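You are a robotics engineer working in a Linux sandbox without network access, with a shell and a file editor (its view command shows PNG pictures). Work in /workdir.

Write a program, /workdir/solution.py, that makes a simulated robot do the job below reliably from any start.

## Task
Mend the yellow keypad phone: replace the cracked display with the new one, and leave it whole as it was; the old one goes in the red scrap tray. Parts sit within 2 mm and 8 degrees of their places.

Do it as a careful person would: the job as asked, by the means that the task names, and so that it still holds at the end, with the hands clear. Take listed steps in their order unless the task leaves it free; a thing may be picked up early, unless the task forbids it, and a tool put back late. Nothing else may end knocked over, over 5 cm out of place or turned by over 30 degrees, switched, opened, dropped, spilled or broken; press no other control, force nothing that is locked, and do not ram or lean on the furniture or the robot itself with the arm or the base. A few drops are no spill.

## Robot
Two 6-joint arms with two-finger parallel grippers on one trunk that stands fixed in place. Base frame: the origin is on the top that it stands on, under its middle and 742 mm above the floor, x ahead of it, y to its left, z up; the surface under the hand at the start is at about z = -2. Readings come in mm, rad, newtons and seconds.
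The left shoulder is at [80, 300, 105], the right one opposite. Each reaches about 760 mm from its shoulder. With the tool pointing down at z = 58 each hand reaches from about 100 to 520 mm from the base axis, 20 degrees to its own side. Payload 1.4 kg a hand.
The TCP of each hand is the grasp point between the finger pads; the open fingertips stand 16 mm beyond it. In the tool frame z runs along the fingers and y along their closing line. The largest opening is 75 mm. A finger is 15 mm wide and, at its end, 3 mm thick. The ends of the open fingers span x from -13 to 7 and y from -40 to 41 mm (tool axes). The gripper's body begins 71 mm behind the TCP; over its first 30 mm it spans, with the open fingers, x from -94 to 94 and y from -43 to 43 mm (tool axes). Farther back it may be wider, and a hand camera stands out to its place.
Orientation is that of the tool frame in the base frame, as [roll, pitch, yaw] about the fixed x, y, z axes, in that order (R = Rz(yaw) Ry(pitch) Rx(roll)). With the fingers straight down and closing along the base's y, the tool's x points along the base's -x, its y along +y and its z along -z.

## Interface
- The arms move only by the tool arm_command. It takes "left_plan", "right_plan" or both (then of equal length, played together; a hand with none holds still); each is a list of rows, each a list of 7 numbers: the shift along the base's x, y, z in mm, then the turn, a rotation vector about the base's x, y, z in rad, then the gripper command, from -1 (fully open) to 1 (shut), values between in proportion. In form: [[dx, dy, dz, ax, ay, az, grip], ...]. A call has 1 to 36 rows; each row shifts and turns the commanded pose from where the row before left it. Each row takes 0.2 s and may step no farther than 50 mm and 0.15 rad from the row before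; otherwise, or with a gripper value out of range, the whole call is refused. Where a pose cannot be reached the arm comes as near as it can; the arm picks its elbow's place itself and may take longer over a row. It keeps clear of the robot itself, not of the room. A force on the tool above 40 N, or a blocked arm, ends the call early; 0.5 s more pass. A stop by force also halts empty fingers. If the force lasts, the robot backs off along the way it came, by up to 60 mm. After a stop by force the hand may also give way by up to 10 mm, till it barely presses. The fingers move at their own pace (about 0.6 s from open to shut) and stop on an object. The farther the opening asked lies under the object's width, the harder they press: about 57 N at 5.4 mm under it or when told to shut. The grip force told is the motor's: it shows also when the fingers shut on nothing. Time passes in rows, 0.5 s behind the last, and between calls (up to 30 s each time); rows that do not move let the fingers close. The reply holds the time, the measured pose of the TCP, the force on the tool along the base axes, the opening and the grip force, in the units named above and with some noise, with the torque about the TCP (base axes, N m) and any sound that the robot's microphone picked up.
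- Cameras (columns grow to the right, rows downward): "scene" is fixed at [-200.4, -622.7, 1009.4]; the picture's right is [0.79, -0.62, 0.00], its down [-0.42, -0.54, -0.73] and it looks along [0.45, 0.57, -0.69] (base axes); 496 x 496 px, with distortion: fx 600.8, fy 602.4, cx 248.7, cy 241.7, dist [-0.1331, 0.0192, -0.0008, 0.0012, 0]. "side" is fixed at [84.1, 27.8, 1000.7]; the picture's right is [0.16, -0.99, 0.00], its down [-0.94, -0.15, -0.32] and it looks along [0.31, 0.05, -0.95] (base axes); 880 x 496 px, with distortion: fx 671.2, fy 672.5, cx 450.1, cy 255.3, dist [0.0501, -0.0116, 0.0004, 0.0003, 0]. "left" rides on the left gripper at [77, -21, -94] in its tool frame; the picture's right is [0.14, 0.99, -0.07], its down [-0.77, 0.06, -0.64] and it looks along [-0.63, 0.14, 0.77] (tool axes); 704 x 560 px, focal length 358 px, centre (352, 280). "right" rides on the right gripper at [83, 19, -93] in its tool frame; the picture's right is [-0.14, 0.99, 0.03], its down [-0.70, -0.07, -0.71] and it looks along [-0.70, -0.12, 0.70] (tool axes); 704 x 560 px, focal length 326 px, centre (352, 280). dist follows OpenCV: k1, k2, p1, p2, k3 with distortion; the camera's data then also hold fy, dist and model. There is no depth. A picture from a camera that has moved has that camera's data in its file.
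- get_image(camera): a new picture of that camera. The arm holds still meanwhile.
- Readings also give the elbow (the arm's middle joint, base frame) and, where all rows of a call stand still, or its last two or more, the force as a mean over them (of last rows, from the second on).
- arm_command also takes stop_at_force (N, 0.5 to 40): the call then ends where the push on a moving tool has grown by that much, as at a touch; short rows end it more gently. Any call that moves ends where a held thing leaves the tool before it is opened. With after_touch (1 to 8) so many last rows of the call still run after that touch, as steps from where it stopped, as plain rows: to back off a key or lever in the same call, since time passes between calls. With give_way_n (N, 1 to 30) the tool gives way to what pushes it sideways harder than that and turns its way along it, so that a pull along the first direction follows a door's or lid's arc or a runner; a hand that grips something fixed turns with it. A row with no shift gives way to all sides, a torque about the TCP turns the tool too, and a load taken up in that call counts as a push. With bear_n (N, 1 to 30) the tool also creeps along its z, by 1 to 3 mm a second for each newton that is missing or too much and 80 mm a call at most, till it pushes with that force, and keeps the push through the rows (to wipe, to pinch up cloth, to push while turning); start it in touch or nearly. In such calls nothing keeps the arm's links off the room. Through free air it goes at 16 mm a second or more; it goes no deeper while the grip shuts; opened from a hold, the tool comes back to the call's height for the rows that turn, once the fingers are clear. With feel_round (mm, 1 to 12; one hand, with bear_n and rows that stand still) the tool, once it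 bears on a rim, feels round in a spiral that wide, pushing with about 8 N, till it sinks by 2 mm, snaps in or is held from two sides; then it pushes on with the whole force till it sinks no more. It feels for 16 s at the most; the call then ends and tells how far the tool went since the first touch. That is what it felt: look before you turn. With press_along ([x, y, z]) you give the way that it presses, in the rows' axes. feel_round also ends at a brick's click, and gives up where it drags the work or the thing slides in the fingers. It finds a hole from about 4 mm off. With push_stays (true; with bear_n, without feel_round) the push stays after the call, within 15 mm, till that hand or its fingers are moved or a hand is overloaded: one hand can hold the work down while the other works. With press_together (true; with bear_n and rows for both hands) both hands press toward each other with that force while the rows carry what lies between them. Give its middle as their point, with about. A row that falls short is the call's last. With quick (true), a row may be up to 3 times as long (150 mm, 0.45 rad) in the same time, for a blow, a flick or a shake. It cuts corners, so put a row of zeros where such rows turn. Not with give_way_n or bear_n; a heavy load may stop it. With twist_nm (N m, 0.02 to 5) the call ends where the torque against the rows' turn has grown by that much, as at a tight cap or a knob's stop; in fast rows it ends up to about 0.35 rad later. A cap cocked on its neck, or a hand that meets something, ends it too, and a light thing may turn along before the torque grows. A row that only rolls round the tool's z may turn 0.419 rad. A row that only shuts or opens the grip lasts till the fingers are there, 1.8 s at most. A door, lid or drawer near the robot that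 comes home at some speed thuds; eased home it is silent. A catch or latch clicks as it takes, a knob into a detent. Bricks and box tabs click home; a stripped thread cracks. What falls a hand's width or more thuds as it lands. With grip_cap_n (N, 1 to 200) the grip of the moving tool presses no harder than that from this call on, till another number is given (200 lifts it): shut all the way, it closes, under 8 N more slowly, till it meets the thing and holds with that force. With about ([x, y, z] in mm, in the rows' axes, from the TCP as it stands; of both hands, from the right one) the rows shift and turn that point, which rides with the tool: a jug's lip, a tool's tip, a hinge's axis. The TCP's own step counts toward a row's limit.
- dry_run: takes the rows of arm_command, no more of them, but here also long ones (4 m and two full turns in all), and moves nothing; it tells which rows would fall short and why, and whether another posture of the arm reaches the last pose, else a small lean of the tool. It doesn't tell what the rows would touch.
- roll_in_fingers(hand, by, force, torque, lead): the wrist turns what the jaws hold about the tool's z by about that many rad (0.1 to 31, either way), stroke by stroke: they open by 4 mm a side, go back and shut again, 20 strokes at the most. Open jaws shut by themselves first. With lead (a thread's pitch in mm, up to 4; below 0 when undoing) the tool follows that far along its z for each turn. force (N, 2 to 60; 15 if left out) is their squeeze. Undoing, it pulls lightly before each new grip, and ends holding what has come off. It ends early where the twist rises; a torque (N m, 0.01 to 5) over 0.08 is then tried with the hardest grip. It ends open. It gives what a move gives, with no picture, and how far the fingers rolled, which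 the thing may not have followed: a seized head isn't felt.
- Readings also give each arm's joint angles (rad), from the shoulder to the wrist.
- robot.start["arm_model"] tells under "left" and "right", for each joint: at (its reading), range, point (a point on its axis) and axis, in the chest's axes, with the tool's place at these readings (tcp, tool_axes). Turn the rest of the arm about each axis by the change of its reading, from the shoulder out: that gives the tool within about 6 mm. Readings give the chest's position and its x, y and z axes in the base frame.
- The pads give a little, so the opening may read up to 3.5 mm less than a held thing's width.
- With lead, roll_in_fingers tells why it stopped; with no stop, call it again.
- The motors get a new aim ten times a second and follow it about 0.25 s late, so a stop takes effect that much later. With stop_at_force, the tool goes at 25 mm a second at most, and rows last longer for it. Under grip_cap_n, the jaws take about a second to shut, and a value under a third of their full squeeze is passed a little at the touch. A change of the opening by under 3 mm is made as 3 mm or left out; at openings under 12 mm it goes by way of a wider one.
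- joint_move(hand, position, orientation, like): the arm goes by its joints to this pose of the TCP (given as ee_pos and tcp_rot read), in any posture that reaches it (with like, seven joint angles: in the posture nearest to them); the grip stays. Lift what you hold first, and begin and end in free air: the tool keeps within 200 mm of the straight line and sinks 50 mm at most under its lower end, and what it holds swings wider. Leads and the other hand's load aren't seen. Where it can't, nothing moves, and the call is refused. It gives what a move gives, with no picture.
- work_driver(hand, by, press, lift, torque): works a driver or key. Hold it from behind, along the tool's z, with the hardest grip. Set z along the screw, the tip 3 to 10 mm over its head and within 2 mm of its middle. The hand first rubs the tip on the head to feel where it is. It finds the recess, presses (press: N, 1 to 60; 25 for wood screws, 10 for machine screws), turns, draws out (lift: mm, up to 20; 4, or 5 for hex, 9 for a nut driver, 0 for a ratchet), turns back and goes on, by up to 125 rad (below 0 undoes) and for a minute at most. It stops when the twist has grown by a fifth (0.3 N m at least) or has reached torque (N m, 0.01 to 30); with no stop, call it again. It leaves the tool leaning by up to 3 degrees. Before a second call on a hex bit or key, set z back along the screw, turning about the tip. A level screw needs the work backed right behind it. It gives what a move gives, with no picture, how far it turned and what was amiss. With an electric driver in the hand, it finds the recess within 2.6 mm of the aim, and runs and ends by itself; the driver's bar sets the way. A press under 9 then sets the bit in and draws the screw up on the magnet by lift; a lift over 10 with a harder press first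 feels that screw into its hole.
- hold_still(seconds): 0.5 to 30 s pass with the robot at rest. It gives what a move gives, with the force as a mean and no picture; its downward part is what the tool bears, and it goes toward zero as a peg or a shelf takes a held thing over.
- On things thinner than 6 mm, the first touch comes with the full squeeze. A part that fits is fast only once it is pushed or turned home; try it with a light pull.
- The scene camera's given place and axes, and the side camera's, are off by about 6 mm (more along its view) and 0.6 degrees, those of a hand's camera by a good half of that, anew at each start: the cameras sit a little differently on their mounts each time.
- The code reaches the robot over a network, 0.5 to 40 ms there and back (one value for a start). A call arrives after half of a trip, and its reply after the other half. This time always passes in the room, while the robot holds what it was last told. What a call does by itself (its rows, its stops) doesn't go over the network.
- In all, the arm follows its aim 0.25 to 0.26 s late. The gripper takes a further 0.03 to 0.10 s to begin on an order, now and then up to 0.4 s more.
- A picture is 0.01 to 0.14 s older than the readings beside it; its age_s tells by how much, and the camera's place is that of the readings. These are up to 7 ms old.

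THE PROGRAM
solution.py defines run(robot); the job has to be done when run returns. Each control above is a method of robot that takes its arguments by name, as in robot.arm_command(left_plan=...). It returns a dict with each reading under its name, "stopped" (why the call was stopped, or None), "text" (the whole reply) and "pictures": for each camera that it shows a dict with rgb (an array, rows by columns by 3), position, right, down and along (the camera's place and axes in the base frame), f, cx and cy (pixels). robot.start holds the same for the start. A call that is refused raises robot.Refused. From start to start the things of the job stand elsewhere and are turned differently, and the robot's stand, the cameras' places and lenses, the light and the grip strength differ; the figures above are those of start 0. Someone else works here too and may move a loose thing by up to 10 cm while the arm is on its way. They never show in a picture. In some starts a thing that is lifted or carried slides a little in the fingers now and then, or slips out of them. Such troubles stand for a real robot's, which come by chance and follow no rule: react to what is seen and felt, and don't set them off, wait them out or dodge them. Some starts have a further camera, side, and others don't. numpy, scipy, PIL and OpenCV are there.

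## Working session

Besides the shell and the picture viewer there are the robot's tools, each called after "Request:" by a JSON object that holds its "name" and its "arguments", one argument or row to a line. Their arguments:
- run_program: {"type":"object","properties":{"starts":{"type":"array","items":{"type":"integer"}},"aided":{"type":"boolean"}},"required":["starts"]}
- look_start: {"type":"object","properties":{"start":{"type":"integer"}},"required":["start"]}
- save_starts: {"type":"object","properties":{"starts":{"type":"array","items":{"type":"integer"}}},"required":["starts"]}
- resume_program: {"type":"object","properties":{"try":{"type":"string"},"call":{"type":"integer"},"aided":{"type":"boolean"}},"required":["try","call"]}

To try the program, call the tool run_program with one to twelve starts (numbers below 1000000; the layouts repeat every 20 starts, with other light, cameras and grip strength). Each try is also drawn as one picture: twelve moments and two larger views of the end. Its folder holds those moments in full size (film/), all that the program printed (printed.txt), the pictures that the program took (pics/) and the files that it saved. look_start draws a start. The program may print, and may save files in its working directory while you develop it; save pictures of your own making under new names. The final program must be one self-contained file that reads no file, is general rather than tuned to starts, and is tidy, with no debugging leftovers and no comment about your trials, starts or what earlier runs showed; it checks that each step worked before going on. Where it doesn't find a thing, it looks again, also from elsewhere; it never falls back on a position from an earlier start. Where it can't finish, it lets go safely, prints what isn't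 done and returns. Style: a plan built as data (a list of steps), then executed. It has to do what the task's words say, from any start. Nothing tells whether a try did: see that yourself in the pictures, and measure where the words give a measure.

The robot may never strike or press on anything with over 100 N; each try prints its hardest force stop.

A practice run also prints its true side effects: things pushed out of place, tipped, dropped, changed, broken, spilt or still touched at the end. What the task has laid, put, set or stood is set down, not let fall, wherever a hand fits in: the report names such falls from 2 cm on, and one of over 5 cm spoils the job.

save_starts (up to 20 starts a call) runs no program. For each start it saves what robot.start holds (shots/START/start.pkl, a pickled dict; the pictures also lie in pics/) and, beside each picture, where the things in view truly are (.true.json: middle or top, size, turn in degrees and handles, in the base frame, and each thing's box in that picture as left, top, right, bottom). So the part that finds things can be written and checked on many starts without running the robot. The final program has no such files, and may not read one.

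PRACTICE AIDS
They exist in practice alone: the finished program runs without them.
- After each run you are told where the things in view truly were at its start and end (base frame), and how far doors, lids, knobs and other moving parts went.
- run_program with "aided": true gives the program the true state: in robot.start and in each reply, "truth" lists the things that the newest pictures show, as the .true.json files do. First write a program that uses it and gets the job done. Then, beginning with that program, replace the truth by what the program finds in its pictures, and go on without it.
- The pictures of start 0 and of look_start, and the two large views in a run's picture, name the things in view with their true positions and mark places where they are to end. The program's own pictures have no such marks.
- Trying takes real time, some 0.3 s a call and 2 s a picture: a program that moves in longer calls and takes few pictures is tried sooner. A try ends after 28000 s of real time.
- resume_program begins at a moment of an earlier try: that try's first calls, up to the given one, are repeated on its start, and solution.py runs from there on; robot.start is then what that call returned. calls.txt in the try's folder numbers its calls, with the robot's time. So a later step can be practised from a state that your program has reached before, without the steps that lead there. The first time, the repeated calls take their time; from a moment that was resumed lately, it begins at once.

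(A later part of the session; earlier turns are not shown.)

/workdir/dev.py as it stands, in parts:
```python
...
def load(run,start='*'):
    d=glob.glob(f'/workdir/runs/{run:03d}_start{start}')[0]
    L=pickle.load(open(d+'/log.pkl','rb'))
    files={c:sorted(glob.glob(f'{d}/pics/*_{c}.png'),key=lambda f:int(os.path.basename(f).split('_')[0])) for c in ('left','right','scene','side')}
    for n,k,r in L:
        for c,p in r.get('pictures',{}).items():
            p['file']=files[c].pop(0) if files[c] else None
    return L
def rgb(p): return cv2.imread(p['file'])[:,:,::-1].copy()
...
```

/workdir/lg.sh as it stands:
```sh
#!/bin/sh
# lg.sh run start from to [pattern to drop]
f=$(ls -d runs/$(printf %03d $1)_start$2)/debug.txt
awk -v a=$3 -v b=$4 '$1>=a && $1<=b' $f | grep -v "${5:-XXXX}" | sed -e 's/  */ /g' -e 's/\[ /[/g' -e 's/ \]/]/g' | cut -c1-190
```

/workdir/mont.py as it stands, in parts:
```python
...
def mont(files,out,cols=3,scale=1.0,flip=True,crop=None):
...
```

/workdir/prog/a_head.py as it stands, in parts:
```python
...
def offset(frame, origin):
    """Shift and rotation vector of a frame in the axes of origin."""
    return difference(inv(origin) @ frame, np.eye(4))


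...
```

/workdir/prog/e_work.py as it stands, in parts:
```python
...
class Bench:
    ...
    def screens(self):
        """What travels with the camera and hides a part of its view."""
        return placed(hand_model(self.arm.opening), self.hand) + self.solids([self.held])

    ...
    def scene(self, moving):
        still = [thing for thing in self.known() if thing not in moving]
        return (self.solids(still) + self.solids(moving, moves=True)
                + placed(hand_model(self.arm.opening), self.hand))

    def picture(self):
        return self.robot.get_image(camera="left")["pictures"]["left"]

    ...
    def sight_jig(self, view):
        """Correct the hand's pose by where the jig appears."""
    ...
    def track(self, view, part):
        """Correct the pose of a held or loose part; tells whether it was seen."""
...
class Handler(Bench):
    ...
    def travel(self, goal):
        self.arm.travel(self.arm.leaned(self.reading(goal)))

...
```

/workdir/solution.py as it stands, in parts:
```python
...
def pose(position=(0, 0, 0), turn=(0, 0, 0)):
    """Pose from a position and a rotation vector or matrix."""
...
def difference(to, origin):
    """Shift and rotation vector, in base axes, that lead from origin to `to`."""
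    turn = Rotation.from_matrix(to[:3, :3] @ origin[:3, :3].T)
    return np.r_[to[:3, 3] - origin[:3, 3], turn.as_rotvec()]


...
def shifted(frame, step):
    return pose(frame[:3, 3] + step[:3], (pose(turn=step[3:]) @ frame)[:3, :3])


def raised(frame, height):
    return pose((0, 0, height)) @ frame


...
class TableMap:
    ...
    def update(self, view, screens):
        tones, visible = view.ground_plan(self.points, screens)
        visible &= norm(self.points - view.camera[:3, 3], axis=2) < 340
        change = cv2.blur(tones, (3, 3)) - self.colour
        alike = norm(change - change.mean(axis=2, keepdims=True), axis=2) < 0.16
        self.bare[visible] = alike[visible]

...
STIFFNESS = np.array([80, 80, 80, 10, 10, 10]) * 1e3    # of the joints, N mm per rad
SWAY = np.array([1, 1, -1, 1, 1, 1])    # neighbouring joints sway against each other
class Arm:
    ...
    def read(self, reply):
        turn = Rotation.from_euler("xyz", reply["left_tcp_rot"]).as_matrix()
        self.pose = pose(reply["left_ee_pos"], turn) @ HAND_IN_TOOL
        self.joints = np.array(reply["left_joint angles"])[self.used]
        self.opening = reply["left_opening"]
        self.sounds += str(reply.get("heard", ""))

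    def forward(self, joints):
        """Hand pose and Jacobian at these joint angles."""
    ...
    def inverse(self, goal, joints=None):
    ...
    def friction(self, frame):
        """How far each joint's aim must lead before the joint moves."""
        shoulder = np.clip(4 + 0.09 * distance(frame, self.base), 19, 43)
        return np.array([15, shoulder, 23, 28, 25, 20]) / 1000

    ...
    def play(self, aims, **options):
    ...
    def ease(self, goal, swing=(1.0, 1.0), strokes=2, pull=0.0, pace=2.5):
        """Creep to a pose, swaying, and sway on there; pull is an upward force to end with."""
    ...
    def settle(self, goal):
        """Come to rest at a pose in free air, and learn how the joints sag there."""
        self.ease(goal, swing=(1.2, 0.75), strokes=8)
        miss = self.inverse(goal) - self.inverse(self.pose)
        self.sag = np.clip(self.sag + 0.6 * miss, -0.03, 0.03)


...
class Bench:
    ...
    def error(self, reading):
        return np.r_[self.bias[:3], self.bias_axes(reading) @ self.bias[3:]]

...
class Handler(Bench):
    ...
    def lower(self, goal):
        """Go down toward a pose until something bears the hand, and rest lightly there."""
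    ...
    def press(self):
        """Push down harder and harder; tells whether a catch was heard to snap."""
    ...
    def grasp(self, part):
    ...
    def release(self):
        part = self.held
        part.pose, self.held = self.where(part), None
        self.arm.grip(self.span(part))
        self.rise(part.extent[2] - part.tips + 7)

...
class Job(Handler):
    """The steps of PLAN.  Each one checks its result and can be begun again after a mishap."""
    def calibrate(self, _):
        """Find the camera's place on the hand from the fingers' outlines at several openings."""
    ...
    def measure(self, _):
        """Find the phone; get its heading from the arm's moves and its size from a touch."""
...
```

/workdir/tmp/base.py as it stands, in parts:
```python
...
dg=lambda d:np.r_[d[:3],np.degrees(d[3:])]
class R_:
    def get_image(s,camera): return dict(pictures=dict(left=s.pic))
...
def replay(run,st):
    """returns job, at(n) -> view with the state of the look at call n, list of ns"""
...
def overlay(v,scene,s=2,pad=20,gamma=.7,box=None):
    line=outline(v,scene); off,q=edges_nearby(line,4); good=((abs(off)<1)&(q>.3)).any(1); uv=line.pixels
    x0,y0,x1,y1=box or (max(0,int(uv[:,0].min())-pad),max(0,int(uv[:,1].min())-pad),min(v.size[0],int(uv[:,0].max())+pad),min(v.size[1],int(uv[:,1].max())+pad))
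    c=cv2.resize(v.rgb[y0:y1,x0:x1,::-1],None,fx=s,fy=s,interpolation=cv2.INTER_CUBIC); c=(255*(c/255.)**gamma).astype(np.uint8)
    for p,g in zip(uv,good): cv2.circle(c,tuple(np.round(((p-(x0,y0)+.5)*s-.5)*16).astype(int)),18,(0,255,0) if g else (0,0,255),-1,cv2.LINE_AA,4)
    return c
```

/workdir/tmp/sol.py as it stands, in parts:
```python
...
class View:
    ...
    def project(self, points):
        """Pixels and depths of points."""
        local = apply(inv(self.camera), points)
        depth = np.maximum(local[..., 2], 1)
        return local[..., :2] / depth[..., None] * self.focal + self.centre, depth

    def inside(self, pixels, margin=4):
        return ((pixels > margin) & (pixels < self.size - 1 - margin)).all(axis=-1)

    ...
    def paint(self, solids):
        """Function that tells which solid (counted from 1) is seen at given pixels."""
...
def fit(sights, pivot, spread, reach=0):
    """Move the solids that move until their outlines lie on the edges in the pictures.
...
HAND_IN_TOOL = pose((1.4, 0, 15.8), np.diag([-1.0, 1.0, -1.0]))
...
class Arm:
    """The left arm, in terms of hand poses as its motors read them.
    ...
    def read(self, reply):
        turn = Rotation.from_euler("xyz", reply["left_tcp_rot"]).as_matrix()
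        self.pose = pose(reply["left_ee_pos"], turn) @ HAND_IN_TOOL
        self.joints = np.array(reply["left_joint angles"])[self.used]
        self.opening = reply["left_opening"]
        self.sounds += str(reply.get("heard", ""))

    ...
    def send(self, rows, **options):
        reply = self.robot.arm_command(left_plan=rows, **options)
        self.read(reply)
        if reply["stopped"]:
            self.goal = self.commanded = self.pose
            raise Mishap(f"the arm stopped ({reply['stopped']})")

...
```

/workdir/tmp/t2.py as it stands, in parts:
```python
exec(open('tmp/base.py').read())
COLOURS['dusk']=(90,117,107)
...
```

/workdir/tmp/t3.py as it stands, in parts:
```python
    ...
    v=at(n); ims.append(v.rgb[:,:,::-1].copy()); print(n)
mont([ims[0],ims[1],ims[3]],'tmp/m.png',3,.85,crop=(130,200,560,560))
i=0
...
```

```bash
cd /workdir && mkdir -p exp && cat > exp/common.py <<'EOF'

def wrench(j, rest, w, strokes=2, swing=1.0):
    a = j.arm; q = a.inverse(rest); dq = a.forward(q)[1].T @ np.asarray(w, float) / STIFFNESS
    sw = np.outer(swing * (-1.) ** np.arange(strokes), SWAY * a.friction(rest))
    a.sounds = ''; a.goal = rest; a.play([*np.repeat(q + dq + sw, 2, axis=0), q + dq])
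    r = j.robot.log[-1][2]
    return np.r_[r['left_contact_force'], r['left_wrist_torque']]
def truth(j):
    T = {}
    for cam in ('left',):
        T.update({t['name']: t for t in j.robot.get_image(camera=cam).get('truth', []) if 'centre' in t})
    return {k.split()[-2 if 'module' in k else -1]: round(T[k]['centre'][2], 1) for k in T if k in ('keypad phone front', 'yellow phone cover', 'antenna module', 'speaker module', 'long circuit board', 'battery cradle', 'blue phone battery')}
EOF
cat > exp/e1.py <<'EOF'
def run(robot):
    j = Job(robot); j.calibrate(0); j.measure(0); c = j.parts['cover']; a = j.arm
    R = j.jig.pose[:3, :3]; W = lambda f, t: np.r_[R @ f, R @ t]
    print(truth(j))
    Z = (0, 0, 0)
    for name, base, w, n in (('pull', W(Z, Z), W((0, 0, 1), Z), 24), ('roll', W(Z, Z), W(Z, (100, 0, 0)), 12), ('pitch', W(Z, Z), W(Z, (0, 100, 0)), 5), ('yaw', W(Z, Z), W(Z, (0, 0, 100)), 5),
                          ('x', W(Z, Z), W((-4, 0, 0), Z), 6), ('y', W(Z, Z), W((0, 4, 0), Z), 6), ('y+pull', W((0, 20, 0), Z), W((0, 0, 1.5), Z), 16)):
        c.seated = True; j.held = None; c.squeeze = 50
        j.grasp(c); rest = a.pose; f = None
        for i in range(1, n + 1):
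            f0, f = f, wrench(j, rest, base + i * w)
            if 'pop' in a.sounds: break
        s = a.sounds; moved = difference(a.pose, rest)
        if 'pop' in s:
            a.goal = a.pose; a.ease(raised(rest, 14)); print(name, i, s, f0, moved, truth(j))
            a.settle(raised(rest, 14)); j.lower(shifted(rest, j.error(rest))); a.sounds = ''; j.press(); print('   back', a.sounds.replace('None', ''))
        else:
            print(name, 'no pop', f, moved); a.ease(rest, strokes=4)
        j.release()
EOF
cat > exp.sh <<'EOF'
#!/bin/sh
cd /workdir; cat prog/[a-e]_*.py exp/common.py exp/$1.py prog/z_debug.py > solution.py; python -c "import ast;ast.parse(open('solution.py').read())"
EOF
chmod +x exp.sh; ./exp.sh e1
```

```text
(no output)
```

Request:
{"name": "run_program", "arguments": {
  "starts": [9,1],
  "aided": true
}}

```text
start 9: the program ran to its end; ended at 269 s after 148 calls; force stops 0; side effects: kp cover is still touched; picture: runs/028_start9/film.png
truly, at the start (base frame, mm): new display middle [341.0, 113.0, 10.0], turned -79.0 degrees; yellow phone cover middle [227.0, 232.0, 31.0], turned -76.0 degrees; red scrap tray top [275.0, 414.0, 1.0], turned -74.0 degrees; leaflet middle [503.0, 254.0, 123.0], turned -78.0 degrees; small main board middle [393.0, -188.0, 10.0], turned -76.0 degrees; rear camera middle [451.0, -193.0, 11.0], turned -76.0 degrees; small phone frame middle [285.0, -218.0, 10.0], turned -76.0 degrees; phone earpiece middle [439.0, -146.0, 10.0], turned -76.0 degrees; blue parts mat middle [330.0, -149.0, 3.0], turned -76.0 degrees; large shield middle [374.0, -116.0, 10.0], turned -76.0 degrees; sim reader middle [315.0, -129.0, 10.0], turned -76.0 degrees; front camera middle [427.0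, -98.0, 10.0], turned -76.0 degrees; vibration motor middle [266.0, -142.0, 10.0], turned -76.0 degrees; grey parts mat middle [254.0, 66.0, 3.0], turned -79.0 degrees; leaflet middle [649.0, -288.0, 123.0], turned -75.0 degrees; red scrap tray middle [275.0, 414.0, 8.0], turned -74.0 degrees
truly, at the end (base frame, mm): new display middle [341.0, 113.0, 10.0], turned -79.0 degrees; yellow phone cover middle [227.0, 232.0, 31.0], turned -76.0 degrees; red scrap tray top [275.0, 414.0, 1.0], turned -74.0 degrees; small main board middle [393.0, -188.0, 10.0], turned -76.0 degrees; rear camera middle [451.0, -193.0, 11.0], turned -76.0 degrees; grey parts mat middle [254.0, 66.0, 3.0], turned -79.0 degrees; small phone frame middle [285.0, -218.0, 10.0], turned -76.0 degrees; red scrap tray middle [275.0, 414.0, 8.0], turned -74.0 degrees; phone earpiece middle [439.0, -146.0, 10.0], turned -76.0 degrees; blue parts mat middle [330.0, -149.0, 3.0], turned -76.0 degrees; large shield middle [374.0, -116.0, 10.0], turned -76.0 degrees; sim reader middle [315.0, -129.0, 10.0], turned -76.0 degrees; front camera middle [427.0, -98.0, 10.0], turned -76.0 degrees; vibration motor middle [266.0, -142.0, 10.0], turned -76.0 degrees; leaflet middle [503.0, 254.0, 123.0], turned -78.0 degrees; leaflet middle [649.0, -288.0, 123.0], turned -75.0 degrees
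{'front': 27.0, 'cover': 31.0}
pull 8 pop [ 1.7   1.6  -6.1   0.01  0.09  0.05] [-0.57 -1.3   4.4  -0.01 -0.01 -0.  ] {'front': 27.0, 'cover': 45.0}
   back snap
roll no pop [-0.3  -2.8   0.7  -0.11  0.26 -0.19] [-1.34  1.95 -0.51  0.02  0.    0.  ]
pitch no pop [ 1.    1.3   0.1   0.1  -0.18  0.05] [-1.71  0.01  0.21  0.    0.01 -0.  ]
yaw no pop [-0.2   1.2   1.   -0.16  0.17 -0.5 ] [ 0.13  0.14 -0.1  -0.   -0.    0.  ]
x no pop [16.9   2.3  -2.6   0.5   0.22 -0.23] [-6.21 -1.23  0.43 -0.01  0.02 -0.01]
Traceback (most recent call last):
  File "solution.py", line 1401, in run
    try: _run(robot)
         ~~~~^^^^^^^
  File "solution.py", line 1329, in run
    j.grasp(c); rest = a.pose; f = None
    ~~~~~~~^^^
  File "solution.py", line 1365, in g
    r = f(*a, **k)
  File "solution.py", line 988, in grasp
    raise Mishap(f"the hand does not come to rest over the {part.name}")
<run_path>.Mishap: the hand does not come to rest over the cover

start 1: the program ran to its end; ended at 315 s after 170 calls; force stops 0; side effects: none; picture: runs/028_start1/film.png
truly, at the start (base frame, mm): new display middle [338.0, -2.0, 11.0], turned -84.0 degrees; keypad phone front middle [314.0, 113.0, 26.0], turned -95.0 degrees; yellow phone cover middle [314.0, 113.0, 30.0], turned -95.0 degrees; red scrap tray top [433.0, 250.0, 2.0], turned -82.0 degrees; phone earpiece middle [387.0, -313.0, 11.0], turned -95.0 degrees; front camera middle [391.0, -266.0, 11.0], turned -95.0 degrees; red scrap tray middle [433.0, 250.0, 8.0], turned -82.0 degrees; rear camera middle [382.0, -359.0, 11.0], turned -95.0 degrees; headphone jack middle [395.0, -222.0, 11.0], turned -95.0 degrees; large shield middle [335.0, -265.0, 10.0], turned -95.0 degrees; small main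 board middle [328.0, -336.0, 10.0], turned -95.0 degrees; small shield middle [340.0, -215.0, 10.0], turned -95.0 degrees; blue parts mat middle [282.0, -280.0, 3.0], turned -95.0 degrees; memory card reader middle [279.0, -211.0, 11.0], turned -95.0 degrees; leaflet middle [547.0, -491.0, 130.0], turned -95.0 degrees; leaflet middle [603.0, 137.0, 130.0], turned -95.0 degrees
truly, at the end (base frame, mm): new display middle [338.0, -2.0, 11.0], turned -84.0 degrees; keypad phone front middle [314.0, 113.0, 26.0], turned -95.0 degrees; yellow phone cover middle [314.0, 113.0, 30.0], turned -96.0 degrees; red scrap tray top [433.0, 250.0, 2.0], turned -82.0 degrees; phone earpiece middle [387.0, -313.0, 11.0], turned -95.0 degrees; front camera middle [391.0, -266.0, 11.0], turned -95.0 degrees; rear camera middle [382.0, -359.0, 11.0], turned -95.0 degrees; headphone jack middle [395.0, -222.0, 11.0], turned -95.0 degrees; large shield middle [335.0, -265.0, 10.0], turned -95.0 degrees; small main board middle [328.0, -336.0, 10.0], turned -95.0 degrees; small shield middle [340.0, -215.0, 10.0], turned -95.0 degrees; blue parts mat middle [282.0, -280.0, 3.0], turned -95.0 degrees; grey parts mat middle [239.0, -41.0, 3.0], turned -84.0 degrees; memory card reader middle [279.0, -211.0, 11.0], turned -95.0 degrees; red scrap tray middle [433.0, 250.0, 8.0], turned -82.0 degrees; leaflet middle [547.0, -491.0, 130.0], turned -95.0 degrees
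{'front': 26.0, 'cover': 30.0}
pull 4 pop [ 1.2   0.1  -0.3  -0.05 -0.06  0.04] [-0.4  -0.22  7.39 -0.01 -0.01  0.  ] {'front': 26.0, 'cover': 43.0}
   back snap
roll no pop [-2.1  -0.5  -0.7  -0.32  0.12 -0.02] [ 0.49  3.05 -0.01  0.02 -0.01  0.  ]
pitch no pop [ 0.3  -0.6   0.7   0.44 -0.04 -0.1 ] [-1.95  0.74  0.22 -0.    0.01  0.  ]
yaw no pop [ 1.3   0.9  -0.6  -0.15 -0.13 -0.4 ] [0.44 0.39 0.11 0.   0.   0.01]
x no pop [18.4   0.7  -0.6   0.4  -0.13 -0.02] [-8.1   2.41 -0.34  0.01  0.03 -0.01]
y no pop [ -3.5  -20.2   -2.2   -0.17   0.24   0.15] [ 1.44  8.64 -0.51  0.03 -0.01  0.  ]
y+pull 7 pop [ -1.5  -16.2   -7.7   -0.44  -0.09   0.09] [ 0.71  8.43  4.19  0.03 -0.01  0.01] {'front': 26.0, 'cover': 43.0}
   back snap
```

```bash
cd /workdir && echo S3; ./lg.sh 27 3 136 158 "settle\|travel"; echo S7; ./lg.sh 27 7 126 146 "settle\|travel"; N=$(grep -m1 "== mount" runs/027_start7/debug.txt | awk '{print $1}'); ./lg.sh 27 7 $((N+8)) $((N+36)) "settle\|travel"; echo S2;  N=$(grep -m1 "== mount" runs/027_start2/debug.txt | awk '{print $1}'); ./lg.sh 27 2 $((N+8)) $((N+26)) "settle\|travel"
```

```text
S3
136 274 see [0.92] hand-part [-0.04 -1.36 16.01 0.05 0.02 0.23]
138 281 see [0.93] hand-part [-0.13 -0.45 -1.9 0.02 0.08 -0.08]
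139 282 grip 0 40.9
140 282 see [0.94] hand-part [-0.11 0.11 -1.91 0.17 0.05 -0.09]
140 282 lift board
143 289 HEARD pop None [-1.3, 0.5, -1.9]
145 291 see [0.99, 0.94] hold [0.01 0.1 -2. 0.07 0.07 -0.12] seat [-0.17 1.03 12.84 -0.02 0.02 0.23]
145 291 place rib [-115. -126.]
147 295 LOST board [0.42, 0.42]
147 295 ribs [(0.59, 255.0, -33.0, -14)]
147 295 set_down
152 312 lowered [1.88 -0.93 0.86 -0. -0.27 -0.17]
152 312 release
153 313 grip 52.6 52.7
155 317 LOST board [0.47, 0.47]
155 317 !! MISHAP the board is not where it was [0.47, 0.47]
155 317 recover
157 320 grip 60.7 60.7
158 324 == park board
158 324 grasp board
S7
127 261 see [0.85] hand-part [1.35 0.03 -0.68 0.03 -0.02 0.01]
129 265 see [0.87] hand-part [0.33 0.19 -1.15 -0.12 0.04 0.12]
130 266 grip 0 43.2
131 266 see [0.86] hand-part [0.32 0.07 -1.18 -0.17 0.04 0.12]
131 266 lift board
132 270 HEARD pop None [-0.9, -0.4, -1.2]
134 272 see [0.79, 0.9] hold [0.42 0.12 -1.34 -0.19 0.11 0.1] seat [0.18 -0.71 10.89 -0.04 0. -0.17]
134 272 place rib [-90. -125.]
136 275 ribs [(0.52, 246.0, 4.0, 11)]
136 275 set_down
141 293 lowered [-1.33 1.7 1.33 0.09 0.29 -0.01]
141 293 release
142 294 grip 54.8 55.2
144 298 see [0.93] hand-part [0.58 0.92 15.96 -0.33 0.68 0.08]
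144 298 == scrap cracked display
144 298 grasp cracked display
145 298 grip 43.4 43.2
229 488 see [0.91] hand-part [0.19 -0.48 -1.48 -0.04 0.09 -0.11]
230 490 grip 0 43.2
231 490 see [0.88] hand-part [0.22 -0.17 -1.68 0.08 0.03 -0.33]
231 490 lift board
234 495 see [0.92] hold [0.25 -0.08 -1.7 0.81 -0.08 -0.24]
237 500 see [0.82, 0.88] hold [0.3 -0.03 -1.88 1.12 -0.32 -0.27] seat [2.07 0.76 11.3 -0.24 0.39 0.44]
240 510 see [0.85, 0.87] hold [0.3 -0.02 -1.88 1.23 -0.38 -0.22] seat [-0.44 -0.96 7.48 -0.28 -0.12 -0.24]
242 517 lowered [0.03 -0.03 1.59 0. 0.11 0.05]
243 517 see [0.85, 0.9] hold [0.27 -0. -1.93 1.36 -0.38 -0.23] seat [0.05 -0.1 1.81 -0.03 0.08 -0.]
243 517 misfit board held [0.11 1.81 0.09]
243 517 release
244 518 grip 54.8 55.2
246 522 see [0.81, 0.75, 0.75] hand-part [1.04 -0.78 14.06 2.39 -2.29 -0.08] seat [-0.76 0.07 2.59 -1.16 1.97 -0.04]
246 522 misfit board free [0.76 2.59 2.29]
246 522 !! MISHAP the board is not in its seat 
246 522 recover
248 525 grip 63.2 63.2
249 527 == mount board
249 527 hover board
249 527 grasp board
250 528 grip 54.8 55.2
250 528 approach board
255 535 see [0.72, 0.72, 0.78, 0.78] hand-part [-0.16 -0.54 14.75 0.16 -0.06 0.02] seat [-0.51 0.21 2.3 -1.59 1.9 -0.43]
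S2
247 520 see [0.96] hand-part [0.42 0.08 -2.31 -0.03 -0. 0.04]
249 525 see [0.96] hand-part [0.41 0.47 -2.01 -0.09 0.11 -0.02]
250 526 grip 0 39.3
251 526 see [0.93] hand-part [0.41 0.33 -2.09 0.03 -0.01 0.21]
251 526 lift board
253 530 HEARD None stopped in row 3 (left hand): the held thing left the tool; the commanded pose is now the measured one [-0.6, 0.2, 0.2]
253 530 !! MISHAP the arm stopped (stopped in row 3 (left hand): the held thing left the tool; the commanded pose is now the measured one) 
253 530 recover
255 536 == mount board
255 536 hover board
255 536 grasp board
256 537 grip 51.0 50.9
256 537 approach board
258 538 LOST board [0.26, 0.39]
258 538 spot board 0.0 [0.26, 0.39, 0.61, 0.35, 0.07, 0.13, 0.62, 0.36, 0.09, 0.14, 0.2, 0.29, 0.09, 0.01, 0.08, 0.09] 
258 538 search board
260 545 spot board 0.0 [0.55, 0.36, 0.12, 0.14, 0.18, 0.13, 0.57, 0.35, 0.21, 0.13, 0.13, 0.24, 0.38, 0.17, 0.15, 0.14, 0.16, 0.32] 
262 551 spot board 0.0 [0.61, 0.35, 0.16, 0.24, 0.11, 0.24, 0.61, 0.38, 0.3, 0.12, 0.09, 0.12, 0.53, 0.23, 0.09, 0.34, 0.1, 0.13] 
264 559 spot board 0.0 [0.42, 0.3, 0.23, 0.2, 0.15, 0.3, 0.29, 0.24, 0.23, 0.2, 0.09, 0.17, 0.3, 0.25, 0.2, 0.4, 0.08, 0.07] 
```

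```bash
cd /workdir && cat > pv.py <<'EOF'
# pv.py scale cols run:start:n ... [crop=x0,y0,x1,y1] [g=gamma]
import sys; from dev import *
a=sys.argv[1:]; opt=dict(x.split('=') for x in a if '=' in x); a=[x for x in a if '=' not in x]; ims=[]; C={}
crop=tuple(map(int,opt['crop'].split(','))) if 'crop' in opt else (0,0,704,560)
for x in a[2:]:
    run,st,n=map(int,x.split(':')); L=C.setdefault((run,st),None) or load(run,st); C[run,st]=L; i=0; f=None
    for nm,k,r in L[1:]:
        if nm=='note': continue
        i+=1
        if 'left' in r.get('pictures',{}) and (i<=n or f is None): f=r['pictures']['left']['file']
    im=cv2.imread(f)[::-1,::-1][crop[1]:crop[3],crop[0]:crop[2]]; im=(255*(im/255.)**float(opt.get('g',.75))).astype(np.uint8)
    im=cv2.resize(im,None,fx=float(a[0]),fy=float(a[0]),interpolation=cv2.INTER_AREA if float(a[0])<1 else cv2.INTER_CUBIC); cv2.putText(im,x,(4,14),0,.45,(0,0,255),1); ims.append(im)
mont(ims,'tmp/m.png',int(a[1]),flip=False)
EOF
python pv.py 1 3 27:3:145 27:3:147 27:3:155 27:7:131 27:7:243 27:7:246 27:2:249 27:2:251 27:2:258 crop=170,190,540,520
```

```text
(no output)
```

View /workdir/tmp/m.png

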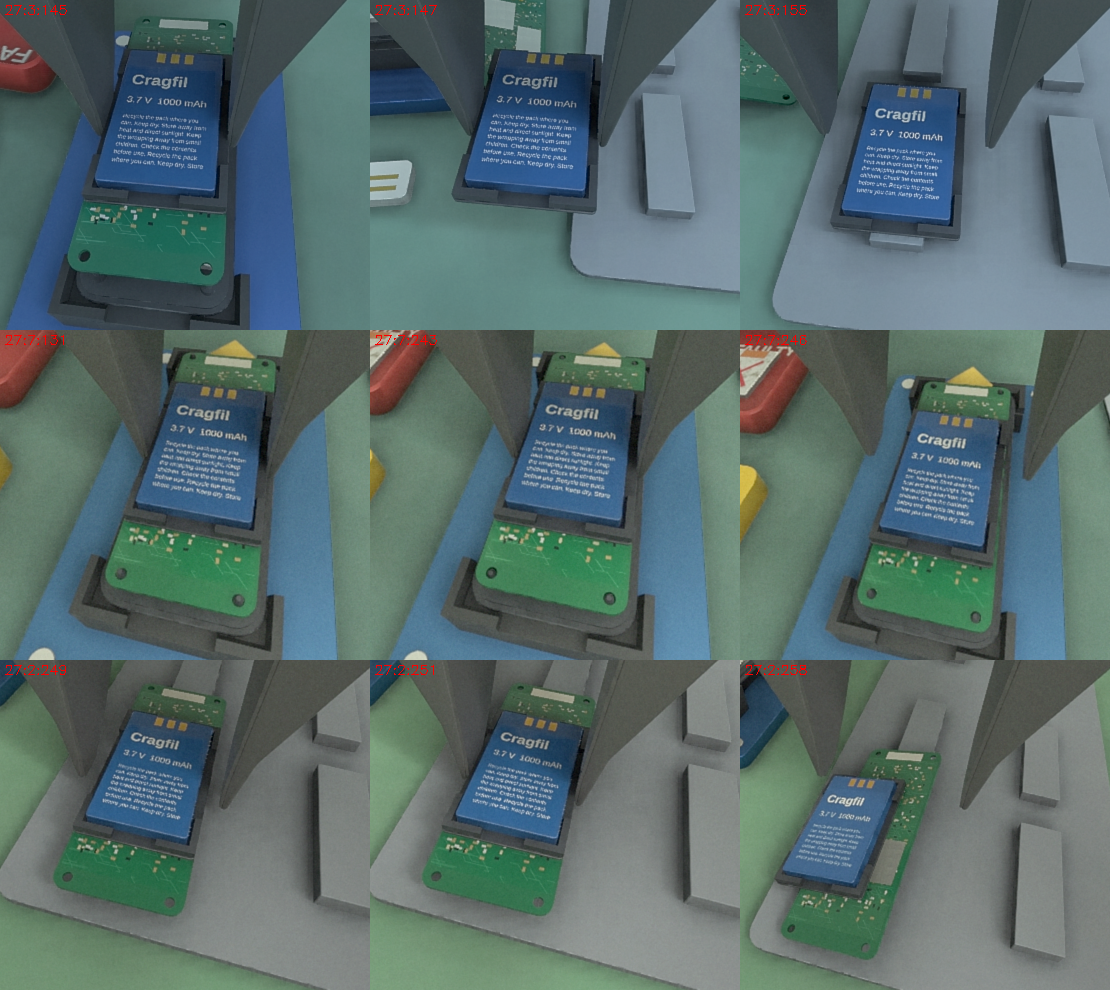

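```bash
cd /workdir && cat > tmp/t3.py <<'EOF'
exec(open('tmp/base.py').read())
j,at,ns=replay(27,3); ims=[]; v=at(155); P=j.parts['board'].pose.copy(); seen=[]
Q=j.jig.pose@pose((-22,-62,5))
for n in ns:
    if not 155<=n<=190: continue
    v=at(n)
    for X,w in ((P,42),(Q,60)):
        u,d=v.project(X[:3,3]); h=int(w*v.focal/d); c=np.round(offset(v.camera,X)[:3])
        if v.inside(u,h*.6) and v.paint(j.screens())(u)==0:
            print(n,w,c); im=cv2.getRectSubPix(v.rgb[:,:,::-1].copy(),(2*h,2*h),tuple(map(float,u))); im=cv2.resize(im,(370,370),interpolation=cv2.INTER_CUBIC); seen.append((w,abs(c[1]) if w==42 else -d,n,(255*(im/255.)**.55).astype(np.uint8)))
a=sorted([s for s in seen if s[0]==42],key=lambda s:-s[1]); b=sorted([s for s in seen if s[0]==60],key=lambda s:-s[1])
sel=[a[0],a[1],a[2],[s for s in a if s[2]==155][0],b[0],b[1]]; print([s[2] for s in sel])
mont([s[3] for s in sel],'tmp/m.png',3)
EOF
python tmp/t3.py
```

```text
155 42 [-77. -15. 125.]
161 42 [-78. -15. 147.]
163 42 [-122.  -35.  194.]
163 60 [-218.  -81.  201.]
165 42 [-141.   23.  193.]
165 60 [-227.  -20.  199.]
167 42 [-145.  -64.  192.]
169 42 [-192.  -47.  193.]
169 60 [-288.  -81.  200.]
175 60 [-204.   86.  201.]
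177 42 [-111.  -37.  192.]
177 60 [-207.  -84.  199.]
179 42 [-63.   8. 192.]
179 60 [-152.  -48.  199.]
181 60 [-113.  -12.  200.]
187 42 [-76. -17. 148.]
189 42 [-124.  -35.  196.]
189 60 [-220.  -80.  203.]
[167, 169, 177, 155, 181, 179]
```

View /workdir/tmp/m.png

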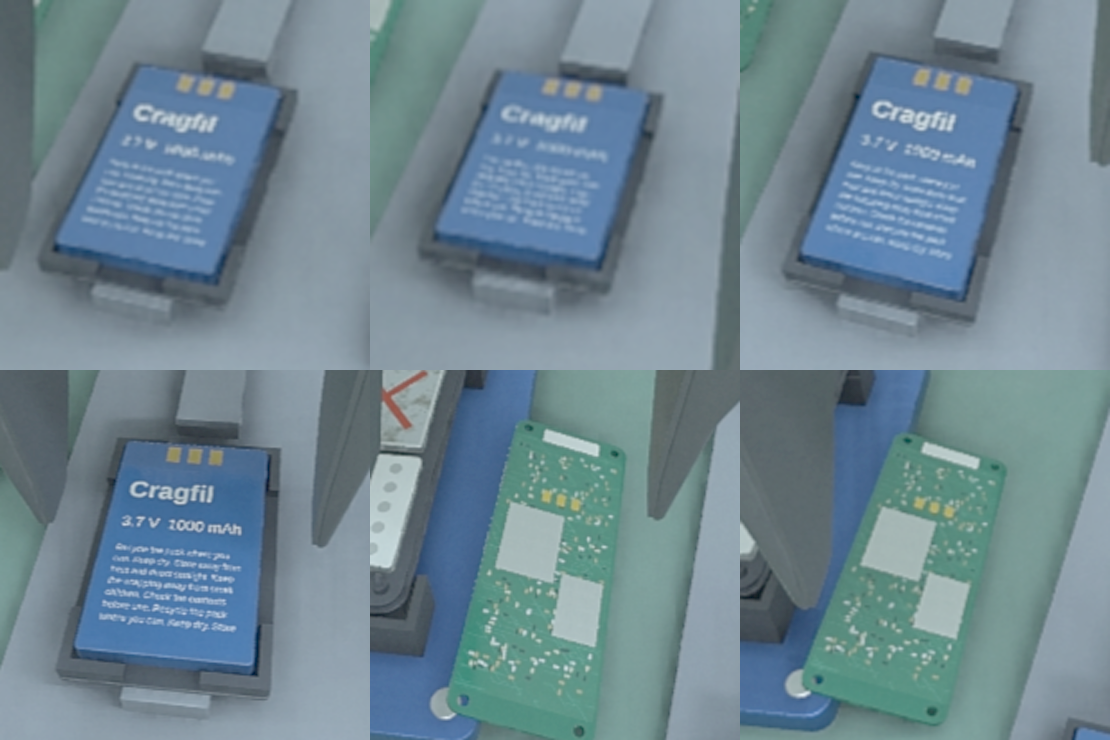

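```bash
cd /workdir && echo S8; ./lg.sh 27 8 0 330 "settle\|travel" | awk '/scale/ {print} /== scrap/ {f=1} f' | grep -B2 "scale\|lift\|misfit" | grep "scale\|see\|grip 0\|misfit" | cut -c1-130 | head -36; echo S6; ./lg.sh 27 6 54 80 "settle" | grep -v "grip\|grasp\|==" | head -24; echo S10;  N=$(grep -m1 "missed" runs/027_start10/debug.txt | awk '{print $1}'); ./lg.sh 27 10 $((N-7)) $((N+14)) "settle\|travel"; for s in 2 3 4 7 10; do grep scale runs/027_start$s/debug.txt | tail -1; grep "grip 0" runs/027_start$s/debug.txt | head -5 | awk '{printf "%s ",$5}'; grep "misfit new" runs/027_start$s/debug.txt; done
```

```text
S8
 20 19 scale 0.9218
 27 36 scale 0.9172
152 307 grip 0 30.9
153 307 see [0.95] hand-part [0.73 -0.02 2.07 0.07 0.05 -0.05]
169 340 grip 0 30.7
170 340 see [0.97, 0.84] hand-part [-1.2 0.15 1.95 0.32 0.27 -0.15] seat [-0.12 -0.34 0.09 -0.12 -0.24 -0.06]
182 363 grip 0 30.7
183 363 see [0.97, 0.85] hand-part [-0.31 0.15 1.93 -0.94 -0.02 -0.16] seat [-0.28 -0.31 0.35 0.93 -0.14 0.01]
197 391 grip 0 30.7
198 391 see [0.97, 0.84] hand-part [-0.22 0.17 1.15 -0.24 0.19 0.04] seat [-0.34 -0.3 0.32 0.26 -0.11 -0.07]
224 447 grip 0 30.7
225 447 see [0.99] hand-part [-0.33 0.09 1.78 -0.09 -0.18 -0.05]
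246 503 see [0.97, 0.89] hand-part [0.31 -0.46 8.87 -0.68 0.8 -0.04] seat [1.47 -0.06 1.01 0.38 -1.11 0.12]
246 503 misfit new display free [1.47 1.01 1.17]
258 524 grip 0 30.7
259 524 see [0.97, 0.85] hand-part [-0.74 0.12 2.33 0. 0.61 -0.1] seat [2.71 -0.15 0.16 0.47 0.86 0.67]
274 566 see [0.98, 0.89] hand-part [-1.89 0.27 8.68 -0.72 1.8 -0.98] seat [1.51 0.2 0.79 0.62 1.12 1.01]
274 566 misfit new display free [1.52 0.79 1.64]
286 588 grip 0 30.7
287 588 see [0.97, 0.84] hand-part [-0.47 0.12 2.6 -0.03 0.46 -0.1] seat [2.04 0.29 0.19 0.36 0.94 1.33]
301 616 grip 0 30.7
302 616 see [0.98, 0.82] hand-part [-1.07 0.12 2.43 -0.24 0.39 0.05] seat [2.33 -0.07 0.2 0.79 0.84 1.09]
317 658 see [0.97, 0.87] hand-part [-1.55 -0.37 9.09 -0.84 0.19 -0.4] seat [0.65 -0.25 0.22 0.5 2.88 0.02]
317 658 misfit new display free [0.7 0.22 2.92]
329 680 grip 0 30.7
330 680 see [0.97, 0.84] hand-part [-0.61 0.11 1.36 -0.24 0.14 -0.45] seat [1.24 -0.27 -0.39 0.5 2.8 0.38]
S6
 54 94 see [0.99, 0.99] hold [0.15 0.12 5.67 0.2 -0.26 -0.09] seat [0.79 0.04 20.73 -0.05 0.17 -0.01]
 54 94 place rib [-67. -215.]
 55 96 travel [222. 158. 58.] 5 [-0.48 0.95 0.56 0.18 0.27 -0.23]
 56 100 travel [184. -19. 58.] 5 [-4.07 0.87 -0.69 0.59 0.89 0.03]
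 57 100 ribs [(0.55, 221.0, -63.0, 7)]
 57 100 set_down
 58 102 travel [205. -66. 59.] 5 [-4.06 0.67 -0.07 0.51 0.73 0.27]
 59 103 travel [205. -66. 36.] 5 [-3.1 -1.1 -3.45 0.25 0.47 0.16]
 62 117 lowered [0.39 -1.5 2.05 0.08 0.17 -0.21]
 62 117 release
 65 122 LOST cover [0.59, 0.59]
 65 122 !! MISHAP the cover is not where it was [0.59, 0.59]
 65 122 recover
 69 129 approach cover
 70 130 travel [205. -67. 57.] 5 [-0.76 -1.89 1.77 0.23 0.35 0.07]
 72 132 travel [207. -66. 37.] 5 [0.98 -2.07 -0.55 0.13 0.38 -0.08]
 74 137 LOST cover [0.52, 0.52]
 74 137 !! MISHAP the cover is not where it was [0.52, 0.52]
 74 137 recover
 78 144 approach cover
 79 145 travel [207. -66. 57.] 5 [-3.79 -0.01 0.57 -0.03 0.25 -0.19]
 80 145 LOST cover [0.61, 0.61]
 80 145 spot cover 0.0 [0.61, 0.61, 0.6, 0.66, 0.51, 0.52, 0.22, 0.17] 
 80 145 search cover
S10
200 422 see [1.0] hand-part [-2.2 2.44 -2.65 0.74 0.7 0.12]
202 426 see [1.0] hand-part [0.19 -1.17 2.47 -0.11 -0.18 -0.31]
204 431 see [0.99] hand-part [2.02 0.49 3.99 -0.28 -0.34 0.1]
206 435 see [1.0] hand-part [-0.15 0.19 0.83 -0.26 -0.18 0.06]
207 439 grip 0 0.0
207 439 !! MISHAP the fingers missed the new display 
207 439 recover
209 444 == lay_in new display
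209 444 hover new display
209 444 grasp new display
210 445 grip 47.3 47.6
210 445 approach new display
217 457 see [1.0] hand-part [-0.65 1.57 9.36 0.4 -1.42 -0.03]
219 463 see [1.0] hand-part [-3.25 4.12 -4.23 0.71 -0.86 -0.]
221 467 see [1.0] hand-part [3.81 -5. 11.24 -1.02 -2.86 -0.09]
 30   45   scale 0.976
45.6 39.1 39.3 39.1 32.5 238  500   misfit new display free [ 0.34 -0.61  0.64]
 31   45   scale 1.0136
47.4 40.9 40.9 40.9  27   36   scale 0.999
46.9 40.3 40.3 40.3 33.3 265  567   misfit new display free [ 0.48 -0.69  1.08]
 28   40   scale 1.0672
49.8 43.2 43.2 43.2 35.8 220  469   misfit new display free [ 0.74 -0.64  0.38]
 27   38   scale 1.0631
49.9 43.4 42.9 42.9 35.9 279  603   misfit new display free [ 0.74 -0.54  0.27]
```

```bash
cd /workdir && ./lg.sh 27 10 190 245 "XX" | grep "settle\|see" | cut -c1-120 | head -30; cat > tmp/t3.py <<'EOF'
exec(open('tmp/base.py').read())
ims=[]
j,at,ns=replay(27,6); p=j.parts['cover']; v=at(65); f,s=fit([(v,j.scene([p]))],p.pose,(10,10,6,.004,.004,.15),16); p.pose=f; ims.append(overlay(v,j.scene([p]),1.2)); print(s)
f,s=fit([(v,j.scene([p]))],p.pose,(10,10,6,.1,.1,.15),16); print(s,dg(offset(f,p.pose)))
j,at,ns=replay(27,8); p=j.parts['new display']
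for n in (246,317):
    v=at(n); j.sight_jig(v); j.track(v,p); ims.append(overlay(v,j.scene([p]),2.2,pad=28))
mont(ims,'tmp/m.png',3)
EOF
python tmp/t3.py
```

```text
190 398 see [1.0] hand-part [-2.82 1.7 9.84 0.31 0.26 -0.03]
191 403 settle [-0.11 0.02 -1. 0.01 0.06 -0.15] sag [0.78 2.14 -25.92 10.18 1.04 1.52]
192 403 see [0.99] hand-part [-0.34 0.3 9.73 0. 0.05 -0.09]
193 408 settle [1.52 -0.66 -1.47 0.18 0.17 0.03] sag [1.6 -10.56 -5.58 -0.03 1.09 1.99]
194 408 see [1.0] hand-part [1.18 -0.4 0.01 0.18 0.16 -0.1]
195 413 settle [-0.11 -0.69 -0.99 0.07 -0.17 0.08] sag [0.28 -10.58 -7.68 2.71 -0.88 -0.01]
196 413 see [1.0] hand-part [0.4 -0.55 0.62 0.07 -0.19 -0.05]
197 417 settle [3.05 -3.08 9.03 -1.17 -0.98 0.16] sag [0.81 -2.99 0.32 3.06 -0.07 -1.19]
198 417 see [1.0] hand-part [2.86 -4.11 10.75 -1.2 -0.94 0.06]
199 422 settle [-2.45 1.84 -4.26 0.72 0.74 -0.1] sag [0.3 -9.01 0.68 -2.04 0.43 -0.64]
200 422 see [1.0] hand-part [-2.2 2.44 -2.65 0.74 0.7 0.12]
201 426 settle [0.27 -1.26 1.15 -0.1 -0.17 -0.18] sag [-0.82 -11.32 7.98 -5. -0.17 0.2]
202 426 see [1.0] hand-part [0.19 -1.17 2.47 -0.11 -0.18 -0.31]
203 431 settle [2.19 0.28 2.57 -0.26 -0.35 0.08] sag [1.07 -9.41 10.85 -5.28 -0.92 1.32]
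204 431 see [0.99] hand-part [2.02 0.49 3.99 -0.28 -0.34 0.1]
205 435 settle [-0.55 0.47 -0.81 -0.26 -0.18 0.04] sag [1.17 1.32 -11.1 9.19 -0.44 1.02]
206 435 see [1.0] hand-part [-0.15 0.19 0.83 -0.26 -0.18 0.06]
216 457 settle [-0.48 0.74 -1.91 0.41 0.3 -0.07] sag [1.12 -4.8 -4.36 3.34 -0.92 1.73]
217 457 see [1.0] hand-part [-0.65 1.57 9.36 0.4 -1.42 -0.03]
218 463 settle [-3.21 3.75 -5.94 0.71 0.86 0.02] sag [1.94 -2.52 -23.57 8.69 0.78 2.25]
219 463 see [1.0] hand-part [-3.25 4.12 -4.23 0.71 -0.86 -0.]
220 467 settle [3.89 -4.26 10.09 -1.02 -1.14 0.1] sag [1.38 -3.41 2.91 -1.1 -1. 0.81]
221 467 see [1.0] hand-part [3.81 -5. 11.24 -1.02 -2.86 -0.09]
222 472 settle [-1.43 1.22 -4.47 0.43 0.59 0.06] sag [1.69 -7.65 -0.33 -1.09 0.5 0.4]
223 472 see [1.0] hand-part [-0.94 2.35 -2.97 0.44 -1.14 0.3]
224 476 settle [-0.24 1.66 -1.57 0.12 0.2 0.01] sag [3.09 -4.91 -9.38 2.98 1.29 1.62]
225 476 see [1.0] hand-part [-1.55 0.52 0.32 0.11 -1.53 -0.18]
226 481 settle [0.06 -0.15 1.92 -0.13 -0.19 -0.08] sag [2.76 -1.86 -10.36 3.28 0.73 2.2]
227 481 see [1.0] hand-part [1.41 0.75 3.17 -0.13 -1.92 0.08]
228 485 settle [2.08 -2.48 4.38 -0.59 -0.46 -0.08] sag [2.79 -3.73 3.88 -1.19 1.38 3.07]
0.5945945945945946
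1.0 [-0.94 -0.05 -0.11 -0.52  4.03  0.12]
```

View /workdir/tmp/m.png

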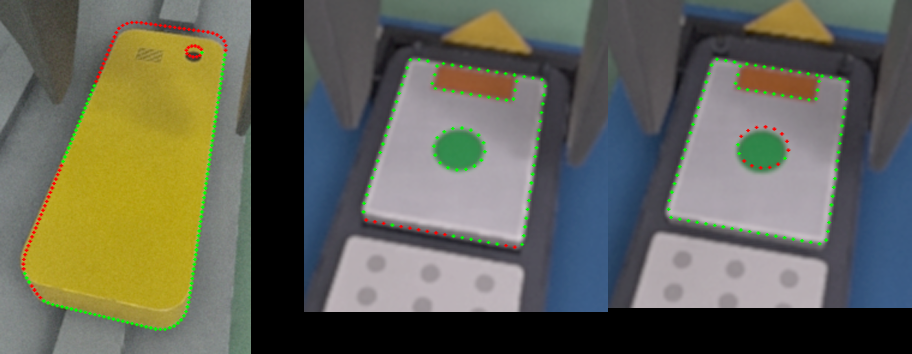

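```bash
cd /workdir && cat > tmp/t3.py <<'EOF'
exec(open('tmp/base.py').read())
np.set_printoptions(precision=3)
j,at,ns=replay(27,10); a=j.arm; print(a.limits); C=a.pose@inv(HAND_IN_TOOL); i=0
for n,k,x in j.log[1:]:
    if n=='note': continue
    i+=1
    if n=='arm_command':
        for r in k['left_plan']: C=shifted(C,np.array(r[:6]))
        a.read(x)
        if 189<=i<=208:
            q=a.inverse(C@HAND_IN_TOOL); print(i,len(k['left_plan']),x['time'],a.joints,np.round((q-a.joints)*1000),np.round(difference(a.pose,a.forward(a.joints)[0])[:3],1),np.round(a.pose[:3,3],1))
        if i in(197,207): print(x['text'][:700])
# settle statistics against elbow angle
import re
rows=[]
for run,sts in ((26,(0,1)),(27,(2,3,4,7,8,10))):
  for st in sts:
    L=[x for x in load(run,st)[1:] if x[0]!='note']; last=-9
    for l in open(f'runs/{run:03d}_start{st}/debug.txt'):
        if 'settle' in l:
            n=int(l.split()[0]); e=np.array(re.findall(r'\[(.*?)\]',l)[0].split(),float); rows.append((L[n-1][2]['left_joint angles'][3],n-last<=2,*e)); last=n
rows=np.array(rows)
for lo,hi in ((0,.6),(.6,.8),(.8,1),(1,1.3),(1.3,1.6),(1.6,2),(2,3)):
    for rep in (0,1):
        m=(rows[:,0]>lo)&(rows[:,0]<=hi)&(rows[:,1]==rep)
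        if m.any(): print(lo,hi,rep,m.sum(),np.sqrt((rows[m,2:5]**2).mean(0)).round(2),end=' | ')
    print()
EOF
python tmp/t3.py
```

```text
[[-2.583 -1.536  0.035 -1.536  0.035 -2.059]
 [ 3.019  2.059  3.054  1.536  3.107  2.059]]
189 19 398.3 [0.82  0.99  0.686 1.41  1.606 0.812] [  1.   8. -36.  13.   1.  -0.] [-0.2 -0.1  0. ] [363.6 -64.5  25.4]
191 19 402.8 [0.819 1.004 0.658 1.419 1.606 0.81 ] [  0.   1. -25.   9.   1.   1.] [ 0.3 -0.  -0.1] [366.4 -66.1  25.6]
193 25 408.4 [0.817 1.014 0.677 1.391 1.607 0.81 ] [  2. -16.   4.  -4.   1.   1.] [-0.2 -0.1 -0.3] [368.2 -67.1  15.9]
195 19 412.8 [0.82  1.    0.7   1.377 1.609 0.815] [  0. -12.  -5.   2.  -1.  -1.] [-0.3  0.1 -0.5] [366.9 -67.4  16.4]
197 19 417.3 [0.819 0.984 0.689 1.379 1.604 0.817] [ 1.  1. 10.  0.  2. -2.] [ 0.3  0.4 -0.8] [369.6 -70.   26.4]
time: 417.3
left_ee_pos: [369.6, -69.3, 42.2]
left_tcp_rot: [-3.1, 0.086, -3.14]
left_contact_force: [-2.7, 1.8, -0.6]
left_wrist_torque: [-0.01, -0.06, -0.02]
left_opening: 46.8
left_grip_force: 0.0
left_joint angles: [0.819, 0.984, 0.0, 0.689, 1.379, 1.604, 0.817]
left_elbow: [224.1, 124.9, 251.0]
right_ee_pos: [398.9, -292.8, 122.3]
right_tcp_rot: [3.124, -0.011, 3.133]
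right_contact_force: [0.1, -0.7, -0.2]
right_wrist_torque: [-0.01, -0.04, 0.02]
right_opening: 74.9
right_grip_force: 0.0
right_joint angles: [0.01, 0.447, 0.0, 1.29, 1.417, 1.553, 0.017]
right_elbow: [193.9, -299.1, 343.1]
left joints allow a turn about the tool's z of: [0.698, -1.222]
chest position: [-0.0, -0.0, 105.1]

199 19 421.7 [0.819 0.998 0.721 1.377 1.606 0.815] [ -0. -11.  -1.  -4.   1.  -0.] [ 0.1  0.  -0.2] [364.1 -64.1  12.8]
201 19 426.1 [0.82  0.998 0.7   1.379 1.607 0.812] [ -1. -14.  14.  -9.   0.   0.] [-0.1 -0.4  0.2] [366.6 -67.8  18.1]
203 19 430.6 [0.815 0.991 0.707 1.375 1.607 0.813] [ 3. -9. 13. -7. -1.  2.] [-0.  -0.4  0.3] [368.6 -66.3  19.7]
205 19 435.0 [0.819 0.979 0.742 1.353 1.606 0.815] [  1.   8. -25.  18.  -0.   1.] [-0.  -0.1  0.1] [366.  -66.4  16.4]
207 1 438.6 [0.82  0.979 0.726 1.36  1.607 0.813] [ 0.  8. -9. 11. -1.  3.] [-0.   0.1 -0.5] [367.1 -67.8  19.7]
time: 438.6
left_ee_pos: [367.3, -67.3, 35.6]
left_tcp_rot: [-3.112, 0.079, 3.138]
left_contact_force: [2.8, -2.9, 1.2]
left_mean force: [-0.08, 0.16, 0.02]
left_wrist_torque: [0.02, -0.01, 0.01]
left_opening: 0.0
left_grip_force: 11.1
left_joint angles: [0.82, 0.979, 0.0, 0.726, 1.36, 1.607, 0.813]
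left_elbow: [223.1, 125.0, 252.1]
right_ee_pos: [398.9, -292.8, 122.3]
right_tcp_rot: [3.124, -0.011, 3.133]
right_contact_force: [-0.4, 0.3, 0.2]
right_mean force: [0.02, 0.01, -0.01]
right_wrist_torque: [0.01, -0.02, 0.04]
right_opening: 74.9
right_grip_force: 0.0
right_joint angles: [0.01, 0.447, 0.0, 1.29, 1.417, 1.553, 0.017]
right_elbow: [193.9, -299.1, 343.1]
left joints allow a turn about
208 7 440.6 [0.822 0.972 0.737 1.354 1.607 0.812] [ -1.   9. -21.  15.   1.   3.] [-0.3  0.3 -0.3] [365.8 -67.8  20.4]
0 0.6 0 1 [0.73 0.49 2.88] | 0 0.6 1 2 [2.86 1.39 3.38] | 
0.6 0.8 0 4 [0.69 1.18 1.95] | 0.6 0.8 1 38 [1.99 1.89 3.74] | 
0.8 1 0 2 [0.94 1.44 2.28] | 0.8 1 1 6 [0.72 1.09 0.51] | 
1 1.3 0 7 [0.51 0.97 1.28] | 1 1.3 1 7 [0.79 0.74 0.61] | 
1.3 1.6 0 32 [0.95 0.85 0.91] | 1.3 1.6 1 50 [0.9  0.75 0.86] | 
1.6 2 0 82 [0.73 0.78 1.  ] | 1.6 2 1 116 [0.66 0.52 0.65] | 
2 3 0 69 [1.02 0.76 0.87] | 2 3 1 61 [0.63 0.51 0.56] | 
```

```bash
cd /workdir && cat > exp/e2.py <<'EOF'
def run(robot):
    a = Arm(robot); out = {}
    for name, r in (('far', 425), ('mid', 300)):
        g = pose((60 + r * np.cos(-.5), 300 + r * np.sin(-.5), 75))
        a.travel(pose((280, 200, 110))); a.travel(g); a.settle(g); a.settle(g); q = a.inverse(g); fr = a.friction(g); print(name, q)
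        def rep(tag, aims, n=10):
            E = []
            for _ in range(n):
                a.play(aims); E.append(np.r_[(a.joints - q) * 1000, difference(a.pose, g)[:3]])
            E = np.array(E); out[name, tag] = E; print(' ', tag, E.mean(0).round(1), E.std(0).round(1))
        S = SWAY * fr
        def sway(amps, hold): return [q + s * S for s in np.repeat(amps, hold)] + [q]
        rep('still', [q], 6)
        rep('decay', sway(np.linspace(1.2, .75, 8) * (-1) ** np.arange(8), 2))
        rep('1.2x2', sway([-1.2, 1.2], 2))
        rep('1.5x2', sway([-1.5, 1.5], 2))
        rep('1.5x4', sway([-1.5, 1.5], 4))
        rep('1.5x1', sway([-1.5, 1.5], 1))
        rep('3x2', sway([-3, 3], 2))
        rep('ramp', sway([-3, -3, -3, 0, 1, 2, 3], 1))
        a.play([q - 3 * S] * 2); rep('edge', [q + 2 * S], 12); print(out[name, 'edge'][:, 2].round())
    _pickle.dump(out, open('out.pkl', 'wb'))
EOF
./exp.sh e2
```

```text
(no output)
```

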